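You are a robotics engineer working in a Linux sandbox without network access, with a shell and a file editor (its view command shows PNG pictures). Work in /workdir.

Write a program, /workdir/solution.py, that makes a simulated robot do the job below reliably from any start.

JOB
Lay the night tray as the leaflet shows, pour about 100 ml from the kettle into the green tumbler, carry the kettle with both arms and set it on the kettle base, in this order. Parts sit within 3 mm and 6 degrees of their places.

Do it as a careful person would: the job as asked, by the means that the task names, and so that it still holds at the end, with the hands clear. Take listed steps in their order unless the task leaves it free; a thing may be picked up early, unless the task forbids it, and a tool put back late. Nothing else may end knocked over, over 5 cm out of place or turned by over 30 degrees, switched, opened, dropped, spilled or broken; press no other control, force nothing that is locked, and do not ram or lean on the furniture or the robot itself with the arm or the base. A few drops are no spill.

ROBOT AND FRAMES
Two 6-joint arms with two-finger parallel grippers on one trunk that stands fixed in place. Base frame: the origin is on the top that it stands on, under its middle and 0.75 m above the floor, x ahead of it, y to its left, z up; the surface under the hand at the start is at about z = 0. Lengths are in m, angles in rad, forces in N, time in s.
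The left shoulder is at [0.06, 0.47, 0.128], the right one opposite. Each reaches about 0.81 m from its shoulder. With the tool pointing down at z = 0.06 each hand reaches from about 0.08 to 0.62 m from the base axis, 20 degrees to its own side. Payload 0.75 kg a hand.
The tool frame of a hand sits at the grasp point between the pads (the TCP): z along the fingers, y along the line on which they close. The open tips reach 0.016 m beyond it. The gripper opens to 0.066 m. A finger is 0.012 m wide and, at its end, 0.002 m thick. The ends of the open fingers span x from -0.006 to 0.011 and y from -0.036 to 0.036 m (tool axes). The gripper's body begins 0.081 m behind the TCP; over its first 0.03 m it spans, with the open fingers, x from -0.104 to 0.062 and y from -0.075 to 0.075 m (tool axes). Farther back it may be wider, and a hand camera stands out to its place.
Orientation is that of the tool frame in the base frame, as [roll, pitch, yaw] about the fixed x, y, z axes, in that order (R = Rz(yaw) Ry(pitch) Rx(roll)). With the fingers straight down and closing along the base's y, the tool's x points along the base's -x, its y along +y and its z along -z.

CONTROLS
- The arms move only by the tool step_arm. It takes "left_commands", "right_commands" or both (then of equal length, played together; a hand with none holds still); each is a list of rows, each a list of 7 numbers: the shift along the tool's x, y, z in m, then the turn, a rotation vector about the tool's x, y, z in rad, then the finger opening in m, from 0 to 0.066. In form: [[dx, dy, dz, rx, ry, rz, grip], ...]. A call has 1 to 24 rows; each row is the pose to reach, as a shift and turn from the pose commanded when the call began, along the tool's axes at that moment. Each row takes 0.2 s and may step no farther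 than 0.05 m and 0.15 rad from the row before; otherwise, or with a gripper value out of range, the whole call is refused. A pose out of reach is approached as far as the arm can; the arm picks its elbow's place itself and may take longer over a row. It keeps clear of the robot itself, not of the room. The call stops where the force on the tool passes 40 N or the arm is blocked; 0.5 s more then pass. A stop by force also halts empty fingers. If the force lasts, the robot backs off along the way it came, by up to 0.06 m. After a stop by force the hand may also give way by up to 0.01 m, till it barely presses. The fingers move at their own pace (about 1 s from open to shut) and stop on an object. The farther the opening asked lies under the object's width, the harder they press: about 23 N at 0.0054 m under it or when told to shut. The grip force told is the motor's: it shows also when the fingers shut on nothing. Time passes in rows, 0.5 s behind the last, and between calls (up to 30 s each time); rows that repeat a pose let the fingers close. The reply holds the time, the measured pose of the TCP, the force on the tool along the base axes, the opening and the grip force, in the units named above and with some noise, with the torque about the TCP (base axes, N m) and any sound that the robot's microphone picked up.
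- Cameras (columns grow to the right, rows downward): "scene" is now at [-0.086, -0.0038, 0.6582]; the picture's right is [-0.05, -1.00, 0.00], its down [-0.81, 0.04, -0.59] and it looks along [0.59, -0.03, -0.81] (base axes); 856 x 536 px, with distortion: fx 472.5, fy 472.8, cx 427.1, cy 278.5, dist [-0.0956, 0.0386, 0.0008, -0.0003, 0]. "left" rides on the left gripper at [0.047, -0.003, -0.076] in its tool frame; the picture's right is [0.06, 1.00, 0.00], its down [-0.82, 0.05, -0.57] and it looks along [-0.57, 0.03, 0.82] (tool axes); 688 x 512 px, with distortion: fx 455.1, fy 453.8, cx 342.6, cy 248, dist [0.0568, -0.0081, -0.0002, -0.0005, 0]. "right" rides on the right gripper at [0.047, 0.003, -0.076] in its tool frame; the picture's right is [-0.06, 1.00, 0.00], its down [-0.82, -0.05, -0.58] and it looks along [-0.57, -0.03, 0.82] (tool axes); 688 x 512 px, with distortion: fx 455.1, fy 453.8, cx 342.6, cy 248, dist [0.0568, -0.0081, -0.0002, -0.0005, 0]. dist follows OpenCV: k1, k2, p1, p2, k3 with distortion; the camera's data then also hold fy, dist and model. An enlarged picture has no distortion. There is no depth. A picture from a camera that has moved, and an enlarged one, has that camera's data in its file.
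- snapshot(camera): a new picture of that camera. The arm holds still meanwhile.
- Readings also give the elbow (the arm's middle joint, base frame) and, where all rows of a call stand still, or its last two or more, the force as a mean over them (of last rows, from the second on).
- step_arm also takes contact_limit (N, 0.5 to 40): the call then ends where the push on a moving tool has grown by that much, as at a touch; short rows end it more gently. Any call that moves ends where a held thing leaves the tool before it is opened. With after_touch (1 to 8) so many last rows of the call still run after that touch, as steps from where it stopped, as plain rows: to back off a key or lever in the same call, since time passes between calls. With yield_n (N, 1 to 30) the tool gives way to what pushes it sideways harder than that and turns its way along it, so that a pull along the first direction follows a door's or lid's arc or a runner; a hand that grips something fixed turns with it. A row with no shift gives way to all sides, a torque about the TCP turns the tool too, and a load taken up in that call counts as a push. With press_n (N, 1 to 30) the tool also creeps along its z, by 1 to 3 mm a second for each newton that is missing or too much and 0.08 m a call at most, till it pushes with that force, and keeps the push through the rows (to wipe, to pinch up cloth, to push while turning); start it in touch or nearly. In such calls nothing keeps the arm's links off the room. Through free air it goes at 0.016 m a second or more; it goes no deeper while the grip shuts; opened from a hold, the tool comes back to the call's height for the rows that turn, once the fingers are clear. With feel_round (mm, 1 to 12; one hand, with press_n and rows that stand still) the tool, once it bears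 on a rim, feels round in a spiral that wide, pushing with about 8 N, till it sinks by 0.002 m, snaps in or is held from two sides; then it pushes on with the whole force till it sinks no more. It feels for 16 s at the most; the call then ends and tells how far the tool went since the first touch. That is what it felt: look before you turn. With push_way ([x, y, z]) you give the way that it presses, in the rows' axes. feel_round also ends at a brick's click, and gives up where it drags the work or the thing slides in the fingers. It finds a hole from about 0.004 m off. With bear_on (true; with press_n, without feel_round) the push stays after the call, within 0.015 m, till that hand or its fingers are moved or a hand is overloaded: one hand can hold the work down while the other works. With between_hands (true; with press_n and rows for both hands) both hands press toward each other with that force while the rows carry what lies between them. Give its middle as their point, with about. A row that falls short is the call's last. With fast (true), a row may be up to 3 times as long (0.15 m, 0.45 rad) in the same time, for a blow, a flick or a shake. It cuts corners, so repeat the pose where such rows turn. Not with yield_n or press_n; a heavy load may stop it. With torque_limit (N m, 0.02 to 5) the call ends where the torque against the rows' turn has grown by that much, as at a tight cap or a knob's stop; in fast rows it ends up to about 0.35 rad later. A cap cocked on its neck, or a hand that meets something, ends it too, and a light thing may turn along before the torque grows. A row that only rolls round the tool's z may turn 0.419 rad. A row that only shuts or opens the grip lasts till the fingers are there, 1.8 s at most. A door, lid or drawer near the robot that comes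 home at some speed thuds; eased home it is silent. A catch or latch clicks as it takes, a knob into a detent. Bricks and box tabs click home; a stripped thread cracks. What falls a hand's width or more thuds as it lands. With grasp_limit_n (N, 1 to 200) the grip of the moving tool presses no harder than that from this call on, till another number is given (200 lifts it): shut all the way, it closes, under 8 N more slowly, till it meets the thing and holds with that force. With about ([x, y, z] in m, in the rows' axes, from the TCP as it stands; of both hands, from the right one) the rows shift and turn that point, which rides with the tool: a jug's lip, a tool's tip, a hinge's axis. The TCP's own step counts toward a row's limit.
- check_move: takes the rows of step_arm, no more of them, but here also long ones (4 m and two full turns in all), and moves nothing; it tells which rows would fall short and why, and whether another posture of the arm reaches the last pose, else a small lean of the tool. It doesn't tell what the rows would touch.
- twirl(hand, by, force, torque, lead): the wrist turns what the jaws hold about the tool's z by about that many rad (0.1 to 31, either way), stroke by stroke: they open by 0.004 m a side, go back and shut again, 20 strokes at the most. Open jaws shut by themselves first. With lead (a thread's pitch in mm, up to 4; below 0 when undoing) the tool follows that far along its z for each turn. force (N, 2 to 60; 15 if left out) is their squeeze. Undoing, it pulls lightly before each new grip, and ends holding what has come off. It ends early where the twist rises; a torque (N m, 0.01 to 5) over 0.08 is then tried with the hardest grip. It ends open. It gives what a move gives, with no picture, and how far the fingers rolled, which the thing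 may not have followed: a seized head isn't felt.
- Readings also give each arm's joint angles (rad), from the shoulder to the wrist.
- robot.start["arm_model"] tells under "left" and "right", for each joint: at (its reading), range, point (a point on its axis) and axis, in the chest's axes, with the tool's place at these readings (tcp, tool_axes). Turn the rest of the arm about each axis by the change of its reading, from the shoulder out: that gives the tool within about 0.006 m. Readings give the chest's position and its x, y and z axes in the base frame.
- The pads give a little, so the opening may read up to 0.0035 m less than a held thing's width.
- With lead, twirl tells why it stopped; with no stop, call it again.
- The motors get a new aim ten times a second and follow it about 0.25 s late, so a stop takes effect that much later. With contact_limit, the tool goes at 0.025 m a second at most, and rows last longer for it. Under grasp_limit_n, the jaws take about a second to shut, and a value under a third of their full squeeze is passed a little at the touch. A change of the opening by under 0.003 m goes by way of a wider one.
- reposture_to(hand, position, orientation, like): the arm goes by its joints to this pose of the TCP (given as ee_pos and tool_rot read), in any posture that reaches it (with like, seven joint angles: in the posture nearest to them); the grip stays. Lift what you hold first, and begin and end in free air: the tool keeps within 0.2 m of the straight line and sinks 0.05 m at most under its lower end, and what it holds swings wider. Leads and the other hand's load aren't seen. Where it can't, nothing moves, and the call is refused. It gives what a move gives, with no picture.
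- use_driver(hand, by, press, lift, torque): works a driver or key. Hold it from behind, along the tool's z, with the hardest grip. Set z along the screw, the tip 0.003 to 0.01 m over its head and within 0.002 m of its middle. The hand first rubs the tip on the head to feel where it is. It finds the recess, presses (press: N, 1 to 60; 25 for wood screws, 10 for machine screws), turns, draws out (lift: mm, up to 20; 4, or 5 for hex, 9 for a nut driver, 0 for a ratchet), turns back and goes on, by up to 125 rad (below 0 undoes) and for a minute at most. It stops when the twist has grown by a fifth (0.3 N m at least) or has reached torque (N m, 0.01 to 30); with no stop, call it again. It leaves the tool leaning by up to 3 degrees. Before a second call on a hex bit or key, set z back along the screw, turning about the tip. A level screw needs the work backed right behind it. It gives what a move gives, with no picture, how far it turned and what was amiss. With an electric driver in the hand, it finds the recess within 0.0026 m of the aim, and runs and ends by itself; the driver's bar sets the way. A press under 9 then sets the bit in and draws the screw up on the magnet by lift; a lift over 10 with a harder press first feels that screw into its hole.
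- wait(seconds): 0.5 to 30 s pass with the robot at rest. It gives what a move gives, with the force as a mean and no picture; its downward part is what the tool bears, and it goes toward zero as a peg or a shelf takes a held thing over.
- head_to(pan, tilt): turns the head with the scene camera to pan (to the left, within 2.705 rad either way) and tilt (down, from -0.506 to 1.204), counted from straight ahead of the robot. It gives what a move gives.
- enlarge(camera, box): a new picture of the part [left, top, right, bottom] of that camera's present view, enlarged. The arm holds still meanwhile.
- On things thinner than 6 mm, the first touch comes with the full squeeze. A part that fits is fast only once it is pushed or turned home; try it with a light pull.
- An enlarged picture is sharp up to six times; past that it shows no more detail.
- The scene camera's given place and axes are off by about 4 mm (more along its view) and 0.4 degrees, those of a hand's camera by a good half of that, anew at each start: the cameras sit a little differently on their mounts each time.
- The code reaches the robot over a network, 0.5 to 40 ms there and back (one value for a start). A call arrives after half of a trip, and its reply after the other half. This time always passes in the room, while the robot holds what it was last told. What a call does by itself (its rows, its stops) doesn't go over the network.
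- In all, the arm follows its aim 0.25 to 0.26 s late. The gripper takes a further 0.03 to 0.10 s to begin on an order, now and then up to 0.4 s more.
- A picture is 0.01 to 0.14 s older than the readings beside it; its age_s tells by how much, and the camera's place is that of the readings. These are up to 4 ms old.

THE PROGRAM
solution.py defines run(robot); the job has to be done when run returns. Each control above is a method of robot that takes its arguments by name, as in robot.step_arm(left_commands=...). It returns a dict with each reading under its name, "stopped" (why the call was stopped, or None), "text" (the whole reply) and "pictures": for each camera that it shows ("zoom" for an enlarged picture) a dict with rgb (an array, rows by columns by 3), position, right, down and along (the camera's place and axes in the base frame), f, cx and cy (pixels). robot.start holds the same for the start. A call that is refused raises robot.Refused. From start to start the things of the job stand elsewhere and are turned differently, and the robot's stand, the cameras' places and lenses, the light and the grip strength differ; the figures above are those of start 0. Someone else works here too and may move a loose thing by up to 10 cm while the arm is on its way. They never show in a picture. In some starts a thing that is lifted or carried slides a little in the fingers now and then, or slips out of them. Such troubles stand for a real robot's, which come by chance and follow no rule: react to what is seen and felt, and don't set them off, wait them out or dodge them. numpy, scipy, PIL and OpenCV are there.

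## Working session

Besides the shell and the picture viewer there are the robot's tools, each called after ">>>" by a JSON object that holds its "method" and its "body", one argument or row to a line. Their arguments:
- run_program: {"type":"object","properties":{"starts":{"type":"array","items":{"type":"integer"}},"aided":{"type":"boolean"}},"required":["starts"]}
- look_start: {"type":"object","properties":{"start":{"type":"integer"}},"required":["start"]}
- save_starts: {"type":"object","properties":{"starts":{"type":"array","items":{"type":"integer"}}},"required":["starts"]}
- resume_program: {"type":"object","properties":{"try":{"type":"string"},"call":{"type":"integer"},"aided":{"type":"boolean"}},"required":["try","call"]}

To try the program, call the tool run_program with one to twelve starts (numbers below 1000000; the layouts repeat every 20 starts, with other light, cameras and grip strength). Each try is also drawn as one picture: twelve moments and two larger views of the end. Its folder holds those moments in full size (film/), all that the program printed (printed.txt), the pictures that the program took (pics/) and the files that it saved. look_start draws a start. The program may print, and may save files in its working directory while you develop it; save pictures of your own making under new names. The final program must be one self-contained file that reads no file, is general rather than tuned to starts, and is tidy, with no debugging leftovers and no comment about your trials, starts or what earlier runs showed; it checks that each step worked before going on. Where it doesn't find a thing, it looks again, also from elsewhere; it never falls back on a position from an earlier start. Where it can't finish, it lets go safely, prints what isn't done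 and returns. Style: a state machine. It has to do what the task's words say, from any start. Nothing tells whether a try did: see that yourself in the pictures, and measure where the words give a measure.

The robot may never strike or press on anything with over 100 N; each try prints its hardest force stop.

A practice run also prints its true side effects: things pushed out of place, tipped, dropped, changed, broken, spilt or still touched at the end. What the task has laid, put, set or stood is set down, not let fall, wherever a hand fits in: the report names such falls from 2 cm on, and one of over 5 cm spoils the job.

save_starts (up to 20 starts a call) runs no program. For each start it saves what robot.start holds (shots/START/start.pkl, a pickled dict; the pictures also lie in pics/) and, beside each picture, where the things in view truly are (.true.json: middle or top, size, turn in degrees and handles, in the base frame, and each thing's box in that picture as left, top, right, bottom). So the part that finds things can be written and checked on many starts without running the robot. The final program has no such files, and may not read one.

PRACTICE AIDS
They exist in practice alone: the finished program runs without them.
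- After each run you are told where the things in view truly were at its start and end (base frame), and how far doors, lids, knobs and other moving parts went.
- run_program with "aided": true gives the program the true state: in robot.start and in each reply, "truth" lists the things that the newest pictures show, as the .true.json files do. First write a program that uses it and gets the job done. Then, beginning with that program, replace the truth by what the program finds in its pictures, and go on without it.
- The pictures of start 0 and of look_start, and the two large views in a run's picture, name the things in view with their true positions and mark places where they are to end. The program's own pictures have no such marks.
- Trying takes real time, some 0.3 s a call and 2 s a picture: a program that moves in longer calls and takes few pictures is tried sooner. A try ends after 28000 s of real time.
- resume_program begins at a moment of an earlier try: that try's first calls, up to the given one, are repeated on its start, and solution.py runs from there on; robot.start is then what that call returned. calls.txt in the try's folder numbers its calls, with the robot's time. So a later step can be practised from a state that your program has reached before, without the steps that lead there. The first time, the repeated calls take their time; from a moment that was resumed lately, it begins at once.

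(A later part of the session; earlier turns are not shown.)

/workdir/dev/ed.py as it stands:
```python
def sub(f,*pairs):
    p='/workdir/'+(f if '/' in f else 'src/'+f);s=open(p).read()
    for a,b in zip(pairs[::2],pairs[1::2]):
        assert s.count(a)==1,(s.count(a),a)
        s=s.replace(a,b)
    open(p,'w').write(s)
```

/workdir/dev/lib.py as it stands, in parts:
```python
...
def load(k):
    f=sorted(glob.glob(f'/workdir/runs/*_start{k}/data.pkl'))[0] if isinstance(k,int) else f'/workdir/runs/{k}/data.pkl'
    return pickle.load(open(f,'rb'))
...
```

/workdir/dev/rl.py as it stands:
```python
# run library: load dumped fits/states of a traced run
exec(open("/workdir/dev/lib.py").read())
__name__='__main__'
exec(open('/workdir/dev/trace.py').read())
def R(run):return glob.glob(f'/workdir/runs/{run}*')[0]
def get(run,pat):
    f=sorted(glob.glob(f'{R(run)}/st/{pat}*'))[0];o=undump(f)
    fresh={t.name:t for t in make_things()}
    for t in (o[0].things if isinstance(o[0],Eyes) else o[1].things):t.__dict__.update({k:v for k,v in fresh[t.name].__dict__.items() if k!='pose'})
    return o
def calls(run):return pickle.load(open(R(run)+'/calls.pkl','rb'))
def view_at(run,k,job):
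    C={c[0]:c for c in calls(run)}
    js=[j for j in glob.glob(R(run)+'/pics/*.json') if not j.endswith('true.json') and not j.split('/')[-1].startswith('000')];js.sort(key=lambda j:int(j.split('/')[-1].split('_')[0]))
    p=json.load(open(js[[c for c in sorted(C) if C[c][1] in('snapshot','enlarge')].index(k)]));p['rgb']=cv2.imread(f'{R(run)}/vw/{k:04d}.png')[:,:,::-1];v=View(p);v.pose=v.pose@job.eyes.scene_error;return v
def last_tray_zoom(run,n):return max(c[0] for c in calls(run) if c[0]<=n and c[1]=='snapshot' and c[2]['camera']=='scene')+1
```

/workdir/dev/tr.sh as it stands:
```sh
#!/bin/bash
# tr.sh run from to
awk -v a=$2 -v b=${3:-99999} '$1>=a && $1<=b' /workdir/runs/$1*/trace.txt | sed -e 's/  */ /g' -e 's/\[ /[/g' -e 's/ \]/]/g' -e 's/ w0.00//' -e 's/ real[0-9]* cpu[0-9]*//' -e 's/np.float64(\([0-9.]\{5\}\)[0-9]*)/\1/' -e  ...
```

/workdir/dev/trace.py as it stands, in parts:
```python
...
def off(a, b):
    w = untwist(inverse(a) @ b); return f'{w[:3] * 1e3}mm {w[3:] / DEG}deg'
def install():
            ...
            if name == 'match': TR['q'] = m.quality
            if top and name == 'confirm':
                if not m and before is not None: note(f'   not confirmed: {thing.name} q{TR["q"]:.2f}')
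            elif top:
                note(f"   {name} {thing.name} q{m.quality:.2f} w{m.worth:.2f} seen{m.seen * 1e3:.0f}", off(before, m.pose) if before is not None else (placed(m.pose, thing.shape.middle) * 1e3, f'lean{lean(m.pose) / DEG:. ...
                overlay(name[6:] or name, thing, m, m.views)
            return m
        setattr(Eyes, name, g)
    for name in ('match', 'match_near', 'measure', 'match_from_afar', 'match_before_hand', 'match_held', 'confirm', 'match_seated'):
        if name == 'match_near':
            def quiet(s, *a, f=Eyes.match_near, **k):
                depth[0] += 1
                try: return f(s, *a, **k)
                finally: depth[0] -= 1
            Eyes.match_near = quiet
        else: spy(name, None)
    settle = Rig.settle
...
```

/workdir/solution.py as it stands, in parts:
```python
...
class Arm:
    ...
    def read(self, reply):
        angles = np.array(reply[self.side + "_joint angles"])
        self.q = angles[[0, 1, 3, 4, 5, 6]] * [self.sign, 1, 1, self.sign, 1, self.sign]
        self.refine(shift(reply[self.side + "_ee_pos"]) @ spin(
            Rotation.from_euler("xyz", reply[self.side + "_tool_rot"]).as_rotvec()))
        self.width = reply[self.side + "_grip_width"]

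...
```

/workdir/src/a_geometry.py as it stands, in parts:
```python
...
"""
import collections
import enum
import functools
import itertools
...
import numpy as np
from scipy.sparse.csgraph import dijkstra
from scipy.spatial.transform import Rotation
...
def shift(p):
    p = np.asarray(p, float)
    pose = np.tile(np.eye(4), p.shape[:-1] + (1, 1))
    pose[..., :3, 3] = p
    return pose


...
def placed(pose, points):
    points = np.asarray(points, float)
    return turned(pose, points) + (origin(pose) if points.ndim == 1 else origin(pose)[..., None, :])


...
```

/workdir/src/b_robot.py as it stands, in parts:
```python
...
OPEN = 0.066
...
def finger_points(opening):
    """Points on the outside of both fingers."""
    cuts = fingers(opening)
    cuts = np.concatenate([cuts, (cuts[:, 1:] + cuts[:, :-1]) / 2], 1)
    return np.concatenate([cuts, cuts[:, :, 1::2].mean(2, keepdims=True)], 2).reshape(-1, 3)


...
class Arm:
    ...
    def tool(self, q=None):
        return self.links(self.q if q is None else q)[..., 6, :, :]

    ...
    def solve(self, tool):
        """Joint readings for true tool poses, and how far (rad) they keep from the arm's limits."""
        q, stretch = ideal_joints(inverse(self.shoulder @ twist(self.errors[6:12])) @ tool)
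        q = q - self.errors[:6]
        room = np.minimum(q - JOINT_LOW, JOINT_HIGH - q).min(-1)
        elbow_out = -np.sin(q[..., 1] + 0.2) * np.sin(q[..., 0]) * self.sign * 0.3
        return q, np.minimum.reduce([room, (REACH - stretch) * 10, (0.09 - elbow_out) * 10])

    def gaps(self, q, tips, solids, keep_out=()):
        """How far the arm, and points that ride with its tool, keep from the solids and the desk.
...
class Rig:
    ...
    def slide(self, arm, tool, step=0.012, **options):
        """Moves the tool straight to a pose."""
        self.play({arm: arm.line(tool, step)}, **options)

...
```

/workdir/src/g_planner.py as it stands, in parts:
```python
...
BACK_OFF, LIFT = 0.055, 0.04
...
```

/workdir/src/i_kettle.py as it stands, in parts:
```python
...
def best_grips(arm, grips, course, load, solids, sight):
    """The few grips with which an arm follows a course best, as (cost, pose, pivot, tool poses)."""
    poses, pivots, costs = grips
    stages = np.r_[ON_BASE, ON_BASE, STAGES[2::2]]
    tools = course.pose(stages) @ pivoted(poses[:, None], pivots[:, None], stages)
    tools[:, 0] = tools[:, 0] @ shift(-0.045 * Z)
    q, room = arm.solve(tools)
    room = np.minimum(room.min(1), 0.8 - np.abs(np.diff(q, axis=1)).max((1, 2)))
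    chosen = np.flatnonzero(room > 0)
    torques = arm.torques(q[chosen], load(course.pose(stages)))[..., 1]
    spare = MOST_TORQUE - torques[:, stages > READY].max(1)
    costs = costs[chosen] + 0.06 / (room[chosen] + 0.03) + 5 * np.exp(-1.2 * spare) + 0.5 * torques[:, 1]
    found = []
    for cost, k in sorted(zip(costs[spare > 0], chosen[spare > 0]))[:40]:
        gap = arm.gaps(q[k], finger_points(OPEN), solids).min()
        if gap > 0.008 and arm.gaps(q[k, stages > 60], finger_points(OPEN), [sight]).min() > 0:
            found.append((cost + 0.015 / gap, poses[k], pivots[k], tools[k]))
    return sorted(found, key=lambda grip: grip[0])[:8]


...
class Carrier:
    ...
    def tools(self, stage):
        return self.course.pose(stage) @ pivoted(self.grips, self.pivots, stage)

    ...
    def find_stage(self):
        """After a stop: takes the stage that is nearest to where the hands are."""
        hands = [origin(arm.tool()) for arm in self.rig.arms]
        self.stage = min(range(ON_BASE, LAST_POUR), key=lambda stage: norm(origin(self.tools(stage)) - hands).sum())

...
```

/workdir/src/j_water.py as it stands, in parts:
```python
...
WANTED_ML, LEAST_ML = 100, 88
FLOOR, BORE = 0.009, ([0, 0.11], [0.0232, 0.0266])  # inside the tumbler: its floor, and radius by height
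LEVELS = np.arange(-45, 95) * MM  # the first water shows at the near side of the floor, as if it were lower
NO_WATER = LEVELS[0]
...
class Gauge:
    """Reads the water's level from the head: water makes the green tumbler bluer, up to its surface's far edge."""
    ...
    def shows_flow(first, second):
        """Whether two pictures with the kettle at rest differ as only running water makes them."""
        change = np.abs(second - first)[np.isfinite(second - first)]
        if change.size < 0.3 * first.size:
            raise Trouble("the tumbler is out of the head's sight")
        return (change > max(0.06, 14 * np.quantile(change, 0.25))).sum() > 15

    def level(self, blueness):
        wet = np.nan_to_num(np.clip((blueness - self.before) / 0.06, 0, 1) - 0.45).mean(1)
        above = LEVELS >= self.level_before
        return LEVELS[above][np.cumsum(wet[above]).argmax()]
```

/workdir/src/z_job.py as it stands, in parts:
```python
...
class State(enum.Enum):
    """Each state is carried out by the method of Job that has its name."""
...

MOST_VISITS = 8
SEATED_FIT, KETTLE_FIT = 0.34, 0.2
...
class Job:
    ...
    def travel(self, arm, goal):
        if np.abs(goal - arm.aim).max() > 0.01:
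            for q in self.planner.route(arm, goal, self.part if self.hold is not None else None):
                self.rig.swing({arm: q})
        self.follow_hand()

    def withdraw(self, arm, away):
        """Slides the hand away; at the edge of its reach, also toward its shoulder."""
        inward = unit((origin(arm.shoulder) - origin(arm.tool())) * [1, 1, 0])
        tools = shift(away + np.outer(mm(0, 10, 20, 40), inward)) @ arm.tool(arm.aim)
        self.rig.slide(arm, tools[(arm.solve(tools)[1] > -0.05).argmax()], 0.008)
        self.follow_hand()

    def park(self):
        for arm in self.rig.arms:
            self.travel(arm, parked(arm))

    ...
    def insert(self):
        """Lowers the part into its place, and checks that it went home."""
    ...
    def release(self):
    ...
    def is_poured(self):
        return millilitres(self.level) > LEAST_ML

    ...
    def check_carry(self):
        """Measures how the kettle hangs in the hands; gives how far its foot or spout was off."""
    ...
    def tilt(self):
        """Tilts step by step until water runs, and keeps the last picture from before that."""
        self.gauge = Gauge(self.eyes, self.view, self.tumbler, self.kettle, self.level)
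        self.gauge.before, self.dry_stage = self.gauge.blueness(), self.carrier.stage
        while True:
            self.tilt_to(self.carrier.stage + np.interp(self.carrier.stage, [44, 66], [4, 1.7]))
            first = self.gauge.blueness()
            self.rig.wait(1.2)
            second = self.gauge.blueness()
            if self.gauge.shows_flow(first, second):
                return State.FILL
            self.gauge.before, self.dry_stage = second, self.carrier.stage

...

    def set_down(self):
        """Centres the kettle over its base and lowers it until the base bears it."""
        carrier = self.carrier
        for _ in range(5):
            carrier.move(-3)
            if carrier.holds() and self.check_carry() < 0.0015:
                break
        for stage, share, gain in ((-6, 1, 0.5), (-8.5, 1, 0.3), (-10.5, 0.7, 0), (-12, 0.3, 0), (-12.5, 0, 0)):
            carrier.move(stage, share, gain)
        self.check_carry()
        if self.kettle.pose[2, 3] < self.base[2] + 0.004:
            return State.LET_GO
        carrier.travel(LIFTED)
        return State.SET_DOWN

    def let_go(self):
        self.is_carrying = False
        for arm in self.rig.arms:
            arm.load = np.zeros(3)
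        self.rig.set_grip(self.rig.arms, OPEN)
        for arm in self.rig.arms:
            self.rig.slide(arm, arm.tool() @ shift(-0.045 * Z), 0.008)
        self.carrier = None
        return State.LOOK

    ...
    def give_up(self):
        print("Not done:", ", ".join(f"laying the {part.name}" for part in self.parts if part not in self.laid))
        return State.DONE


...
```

View /workdir/v/a.png

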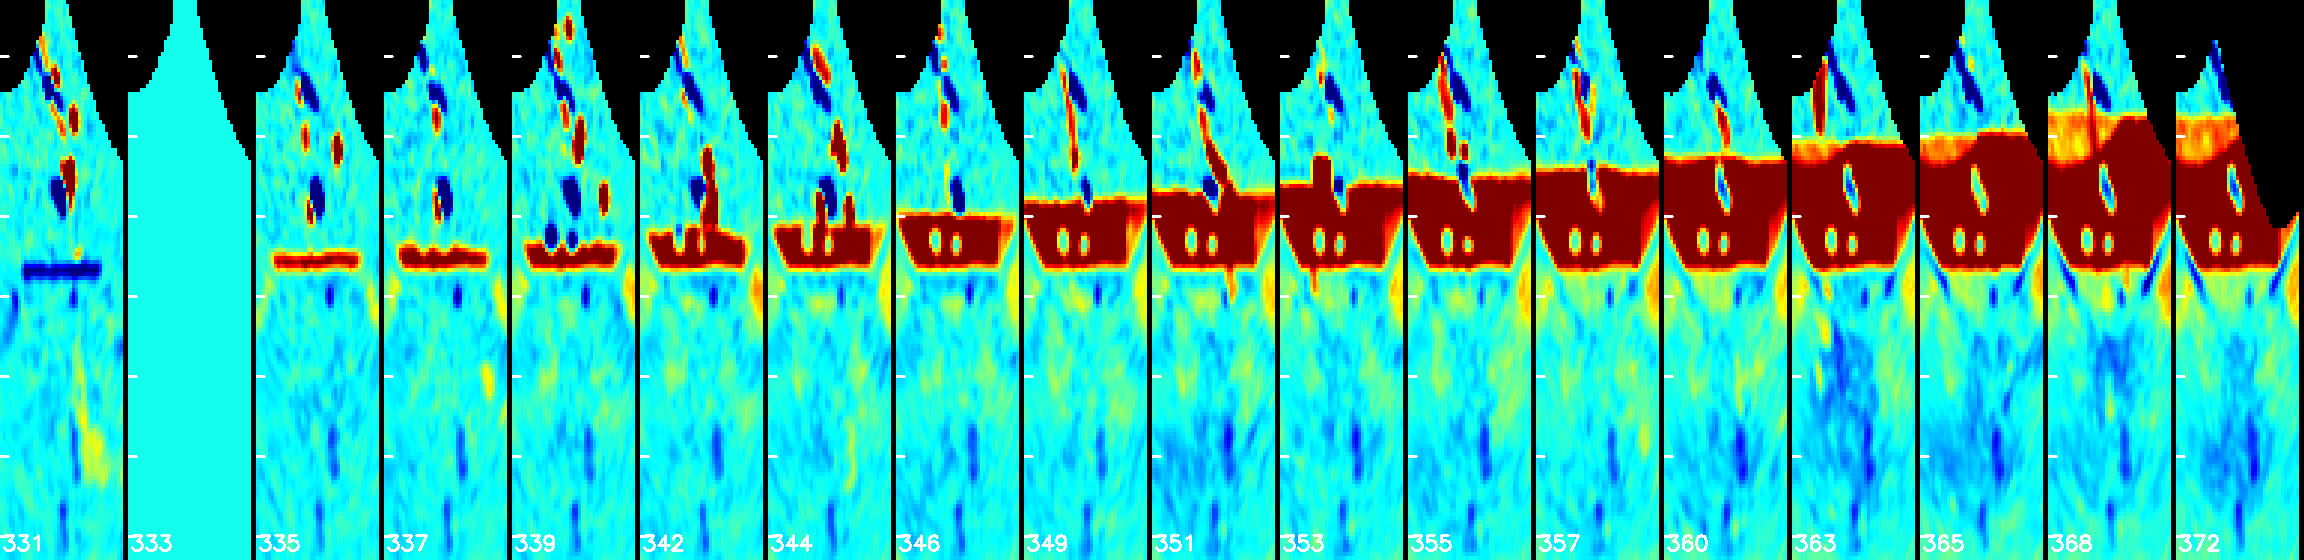

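```bash
cd /workdir; python - <<'E'
import sys;sys.path.insert(0,'dev')
from ed import sub
sub('a_geometry.py','''import collections
''','''import collections
import contextlib
''','''from scipy.sparse''','''from scipy.ndimage import median_filter
from scipy.sparse''')
sub('j_water.py','''FLOOR, BORE = 0.009,''','''FLOOR, BORE = 0.01,''','''max(0.06, 14 * np.quantile(change, 0.25))''','''max(0.085, 16 * np.quantile(change, 0.25))''',
'''        wet = np.nan_to_num(np.clip((blueness - self.before) / 0.06, 0, 1) - 0.45).mean(1)
''','''        """The height up to which most of the wall has become bluer; the narrow stream is left out."""
        wet = np.nan_to_num(np.clip((blueness - self.before) / 0.06, 0, 1) - 0.45, nan=-0.05)
        wet = median_filter(wet, (1, 11)).mean(1)
''')
sub('i_kettle.py','''        if gap > 0.008 and arm.gaps(q[k, stages > 60], finger_points(OPEN), [sight]).min() > 0:
            found.append((cost + 0.015 / gap, poses[k], pivots[k], tools[k]))
''','''        view = arm.gaps(q[k, stages > 60], finger_points(OPEN), [sight]).min()
        if gap > 0.008 and view > 0:
            found.append((cost + 0.015 / gap - 60 * min(view, 0.015), poses[k], pivots[k], tools[k]))
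''')
sub('z_job.py','''            if self.gauge.shows_flow(first, second):
''','''            if self.gauge.shows_flow(first, second) or self.gauge.level(second) > max(0.025, self.level + 0.006):
''','MOST_VISITS = 8','MOST_VISITS = 10',
'''        print("Not done:", ", ".join(f"laying the {part.name}" for part in self.parts if part not in self.laid))
        return State.DONE
''','''        """Says what is not done, sets down what is held and takes the hands away."""
        steps = [f"laying the {part.name}" for part in self.parts if part not in self.laid]
        steps += [] if self.is_poured() else ["pouring 100 ml"]
        print("Not done:", ", ".join(steps + ["setting the kettle on its base"]))
        if self.is_carrying:
            self.carrier.find_stage()
            self.carrier.travel(-3)
            self.lower_kettle()
        if self.carrier:
            self.let_go()
        if self.hold is not None:
            arm = self.move.arm
            self.move = self.move._replace(is_final=False)
            move = self.planner.move(self.part, None, (arm, self.hold))
            if move and self.part.can_stand:
                self.travel(arm, arm.solve(shift(LIFT * Z) @ move.goal @ self.hold)[0])
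            with contextlib.suppress(Trouble):
                height = placed(self.part.pose, self.part.points)[:, 2].min()
                self.rig.slide(arm, shift(-height * Z) @ arm.tool(), 0.004, contact_limit=10)
            self.release()
        self.park()
        return State.DONE
''',
'''    def set_down(self):''','''    def lower_kettle(self):
        for stage, share, gain in ((-6, 1, 0.5), (-8.5, 1, 0.3), (-10.5, 0.7, 0), (-12, 0.3, 0), (-12.5, 0, 0)):
            self.carrier.move(stage, share, gain)

    def set_down(self):''',
'''        for stage, share, gain in ((-6, 1, 0.5), (-8.5, 1, 0.3), (-10.5, 0.7, 0), (-12, 0.3, 0), (-12.5, 0, 0)):
            carrier.move(stage, share, gain)
        self.check_carry()''','''        self.lower_kettle()
        self.check_carry()''',
'''            self.rig.slide(arm, arm.tool() @ shift(-0.045 * Z), 0.008)
''','''            self.withdraw(arm, -0.045 * arm.tool()[:3, 2])
''')
E
cat > dev/w2.py <<'E'
from rl import *
run=sys.argv[1];ref=int(sys.argv[2])
B={int(f[-8:-4]):np.load(f).astype(float) for f in sorted(glob.glob(R(run)+'/bl/*.npy'))}
g=Gauge.__new__(Gauge);g.level_before=NO_WATER;N=list(B)
g.before=B[ref];print([(n,round(g.level(B[n])*1e3)) for n in N if n>ref])
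out=[]
for a,b in zip(N,N[2:]):
    if b<=ref+6:g.before=B[a];out.append((b,round(g.level(B[b])*1e3)))
print(out)
E
dev/tr.sh 015_start45 305 326 | cut -c1-80; python dev/w2.py 015_start45 314
```

```text
 306 flow False seen0.68 q25 0.0052 n [103, 6, 1, 0]
 307 carry 71.5 felt70.6 t454.1 miss [-0. 1. -1. -1. 0. 0.] off [-2. 0. 2. 0. -3
 310 flow False seen0.72 q25 0.0051 n [123, 3, 0, 0]
 311 carry 73.2 felt72.2 t457.0 miss [1. 0. -0. 0. 0. 1.] off [-1. 0. 2. 1. -3. 
 314 flow False seen0.75 q25 0.0054 n [106, 4, 0, 0]
 315 carry 74.9 felt73.7 t459.9 miss [0. -0. -0. -1. -1. 1.] off [-1. 0. 1. 0. -
 318 flow True seen0.82 q25 0.0060 n [414, 206, 160, 123]
 318 FILL tumbler clock462
 319 level -42 0ml t461.6
 320 carry 75.5 felt74.4 t462.6 miss [-0. -0. -1. -1. -1. 0.] off [-1. -0. 1. -0
 322 level -17 0ml t463.9
 324 level 12 5ml t465.3
 326 level 11 3ml t466.7
[(316, -45), (318, -40), (319, -42), (322, -18), (324, 12), (326, 11), (329, 24), (331, 27), (333, 30), (335, 33), (337, 37), (339, 35), (342, 39), (344, 40), (346, 42), (349, 46), (351, 49), (353, 55), (355, 52), (357, 54), (360, 56), (363, 60), (365, 61), (368, 68), (372, 66)]
[(266, -45), (268, -45), (270, -45), (272, -45), (274, -45), (276, -45), (278, -45), (280, -45), (282, -45), (284, -45), (286, -45), (288, -45), (290, -45), (292, -45), (294, -45), (296, -45), (298, -45), (300, -45), (302, -45), (304, -45), (306, -45), (308, -45), (310, -45), (312, -45), (314, -45), (316, -45), (318, -40), (319, -43)]
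```

```bash
cd /workdir; sed -i "s/'match_held', 'confirm', 'match_seated')/'match_held', 'confirm', 'match_seated', 'match_resting')/" dev/trace.py; cat > dev/c5.py <<'E'
from rl import *
np.set_printoptions(precision=1)
for run in sys.argv[2:]:
    C={c[0]:c for c in calls(run)}
    for f in sorted(glob.glob(R(run)+f'/st/f*{sys.argv[1]}.pkl'))[:14]:
        b=f.split('/')[-1];name='match_before_hand' if 'before' in b else 'match_held' if 'held' in b else None
        if not name:continue
        eyes,th,a,kw=get(run,b);t0=time.time();m=getattr(eyes,name)(th,*a)
        print(run,b[:-4],f'q{m.quality:.2f}',off(th.pose,m.pose),round(time.time()-t0,1))
E
python dev/c5.py card 015_start40 015_start52 014_start49 | cut -c1-110;  python dev/c5.py 'tumbler' 015_start48 015_start45; timeout 500 python dev/t3.py 21 28 31 33 37 39 23
```

```text
015_start40 f0104_match_before_hand_card q0.70 [-1.8 -0.6  0. ]mm [0.2 0.  0.2]deg 0.5
015_start40 f0112_match_held_card q0.77 [ 0.  -0.  -0.4]mm [-0.  0. -0.]deg 0.1
015_start40 f0117_match_held_card q0.74 [ 0.  -0.1 -0.1]mm [-0.2 -0.  -0. ]deg 0.1
015_start40 f0123_match_held_card q0.50 [-0.  0.  0.]mm [0. 0. 0.]deg 0.3
015_start40 f0132_match_before_hand_card q0.84 [ 1.3 -0.4 -0. ]mm [ 2.2 -0.  -0.1]deg 0.4
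015_start40 f0140_match_held_card q0.81 [-0.   0.3  0.6]mm [ 0.1  0.  -0. ]deg 0.1
015_start40 f0144_match_held_card q0.72 [-0.  -0.1  0. ]mm [-0.1  0.  -0. ]deg 0.1
015_start40 f0150_match_held_card q0.55 [-0.   0.2 -0.4]mm [-0.   0.  -0.1]deg 0.3
015_start40 f0154_match_held_card q0.75 [ 0.  -0.2 -0. ]mm [ 0.1 -0.   0. ]deg 0.1
015_start40 f0160_match_held_card q0.59 [0.  0.1 0. ]mm [-0.   0.  -0.2]deg 0.3
015_start40 f0164_match_held_card q0.76 [ 0.  -0.1  0.1]mm [ 0.  -0.   0.2]deg 0.1
015_start52 f0113_match_before_hand_card q0.81 [-2.1  0.2 -0. ]mm [ 0.3 -0.   0.1]deg 0.4
015_start52 f0121_match_held_card q0.75 [-0.  -0.7  0.5]mm [-0.1  0.  -0. ]deg 0.1
015_start52 f0125_match_held_card q0.80 [-0.  -0.1  2.9]mm [-0.1  0.  -0. ]deg 0.1
015_start52 f0131_match_held_card q0.57 [-0.  0.  0.]mm [-0.   0.  -0.1]deg 0.3
015_start52 f0140_match_before_hand_card q0.75 [ 0.5 -1.7 -0.1]mm [ 0.6  0.  -0.1]deg 0.4
015_start52 f0142_match_before_hand_card q0.73 [0.4 0.7 0. ]mm [ 0.8 -0.   0. ]deg 0.4
015_start52 f0150_match_held_card q0.78 [ 0.  -0.2 -0.1]mm [0.1 0.  0.1]deg 0.1
015_start52 f0154_match_held_card q0.71 [ 0. -0. -0.]mm [-0. -0.  0.]deg 0.1
015_start52 f0160_match_held_card q0.48 [-0.   0.1 -0.2]mm [-0.  0.  0.]deg 0.4
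015_start52 f0164_match_held_card q0.79 [-0.  -0.1 -0. ]mm [ 0. -0. -0.]deg 0.1
015_start52 f0168_match_held_card q0.50 [0.  0.1 0. ]mm [-0. -0. -0.]deg 0.4
015_start48 f0246_match_before_hand_tumbler q0.74 [ -1.4   4.7 109.8]mm [176.5  -3.3   0.6]deg 1.3
015_start48 f0248_match_before_hand_tumbler q0.73 [  0.2   2.5 105.7]mm [177.5  -2.5  -2.1]deg 1.4
015_start48 f0260_match_held_tumbler q0.67 [-9.7 -1.  -3.9]mm [ 1.   5.2 -0.1]deg 1.0
015_start48 f0265_match_held_tumbler q0.61 [0.4 0.1 0.5]mm [ 0.  -0.2  0. ]deg 1.1
015_start48 f0276_match_held_tumbler q0.66 [-1.7 -0.3  0.6]mm [-0.   0.9 -0. ]deg 1.2
015_start45 f0193_match_before_hand_tumbler q0.79 [-0.3 -0.1 -0.3]mm [-0.1  0.  -1.3]deg 0.7
015_start45 f0203_match_held_tumbler q0.83 [0.7 1.5 0.6]mm [ 0.4  0.1 -0. ]deg 0.2
015_start45 f0209_match_held_tumbler q0.78 [ 0.  -0.1  0. ]mm [-0.1 -0.   0.1]deg 0.2
015_start45 f0216_match_held_tumbler q0.79 [-2.4  0.   0.3]mm [ 0.   1.5 -0. ]deg 0.1
21|lea 77/76 e2|boa 71/66 e0|tra 84/75 e0|ket 52/36 e2|car 80/49 e2|car  e1|tin 77/53 e1|hon 77/57 e2|tum 69/52 e2 t89 23
28|lea 76/74 e2|boa 71/76 e1|tra 84/85 e0|ket 54/35 e2|car 80/54 e3|car  e2|tin 78/71 e2|hon 78/57 e1|tum 72/55 e1 t90 18
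31|lea 83/83 e4|boa 60/61 e2|tra 80/76 e0|ket 51/34 e2|car 78/34 e1 t10|car  e2|tin 79/71 e1|hon 72/53 e1|tum 67/51 e8 t95 21
33|lea 84/83 e3|boa 64/71 e2|tra 85/81 e0|ket 52/35 e2|car 81/67 e2 t9|car  e4|tin 84/80 e1|hon 77/60 e4|tum 72/53 e4 t89 21
37|lea 73/72 e2|boa 77/89 e-1|tra 79/70 e0|ket 51/36 e3|car 82/54 e1|car  e1|tin 81/78 e0|hon 73/37 e2 t92|tum 76/35 e1 24
39|lea 78/75 e1|boa 70/70 e-1|tra 82/84 e0|ket 53/34 e1|car 79/53 e2|car  e1|tin 58/38 e2 t89|hon 78/65 e1|tum 81/48 e0 22
23|lea 84/82 e1|boa 58/52 e1|tra 84/85 e0|ket 51/33 e2|car 80/55 e3|car  e2|tin 73/64 e2|hon 69/36 e2 t14|tum 78/48 e1 16Traceback (most recent call last):
  File "/workdir/dev/c5.py", line 8, in <module>
    eyes,th,a,kw=get(run,b);t0=time.time();m=getattr(eyes,name)(th,*a)
                                             ~~~~~~~~~~~~~~~~~~^^^^^^^
TypeError: Eyes.match_before_hand() missing 1 required positional argument: 'head'
```

```bash
cd /workdir && cat dev/build.sh && wc -l src/*.py && dev/build.sh trace && python -c "import ast;ast.parse(open('solution.py').read());print('ok')" && ls runs | tail -8
```

```text
#!/bin/bash
# build.sh           -> final program
# build.sh trace [state.pkl] [extra.py] -> with logging (and resuming from a saved state)
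cd /workdir
cat src/*.py > solution.py
if [ "$1" = trace ]; then
  cat dev/trace.py >> solution.py
  [ -n "$2" ] && echo "RESUME = '$(realpath $2)'" >> solution.py
  [ -n "$3" ] && cat $3 >> solution.py
fi
python -c "compile(open('solution.py').read(),'s','exec')"
   189 src/a_geometry.py
   266 src/b_robot.py
   133 src/c_shapes.py
   198 src/d_vision.py
   138 src/e_things.py
   218 src/f_eyes.py
   150 src/g_planner.py
    48 src/h_calibration.py
   173 src/i_kettle.py
    45 src/j_water.py
   557 src/z_job.py
  2115 total
ok
014_start49
014_start57
015_start40
015_start43
015_start45
015_start48
015_start49
015_start52
```

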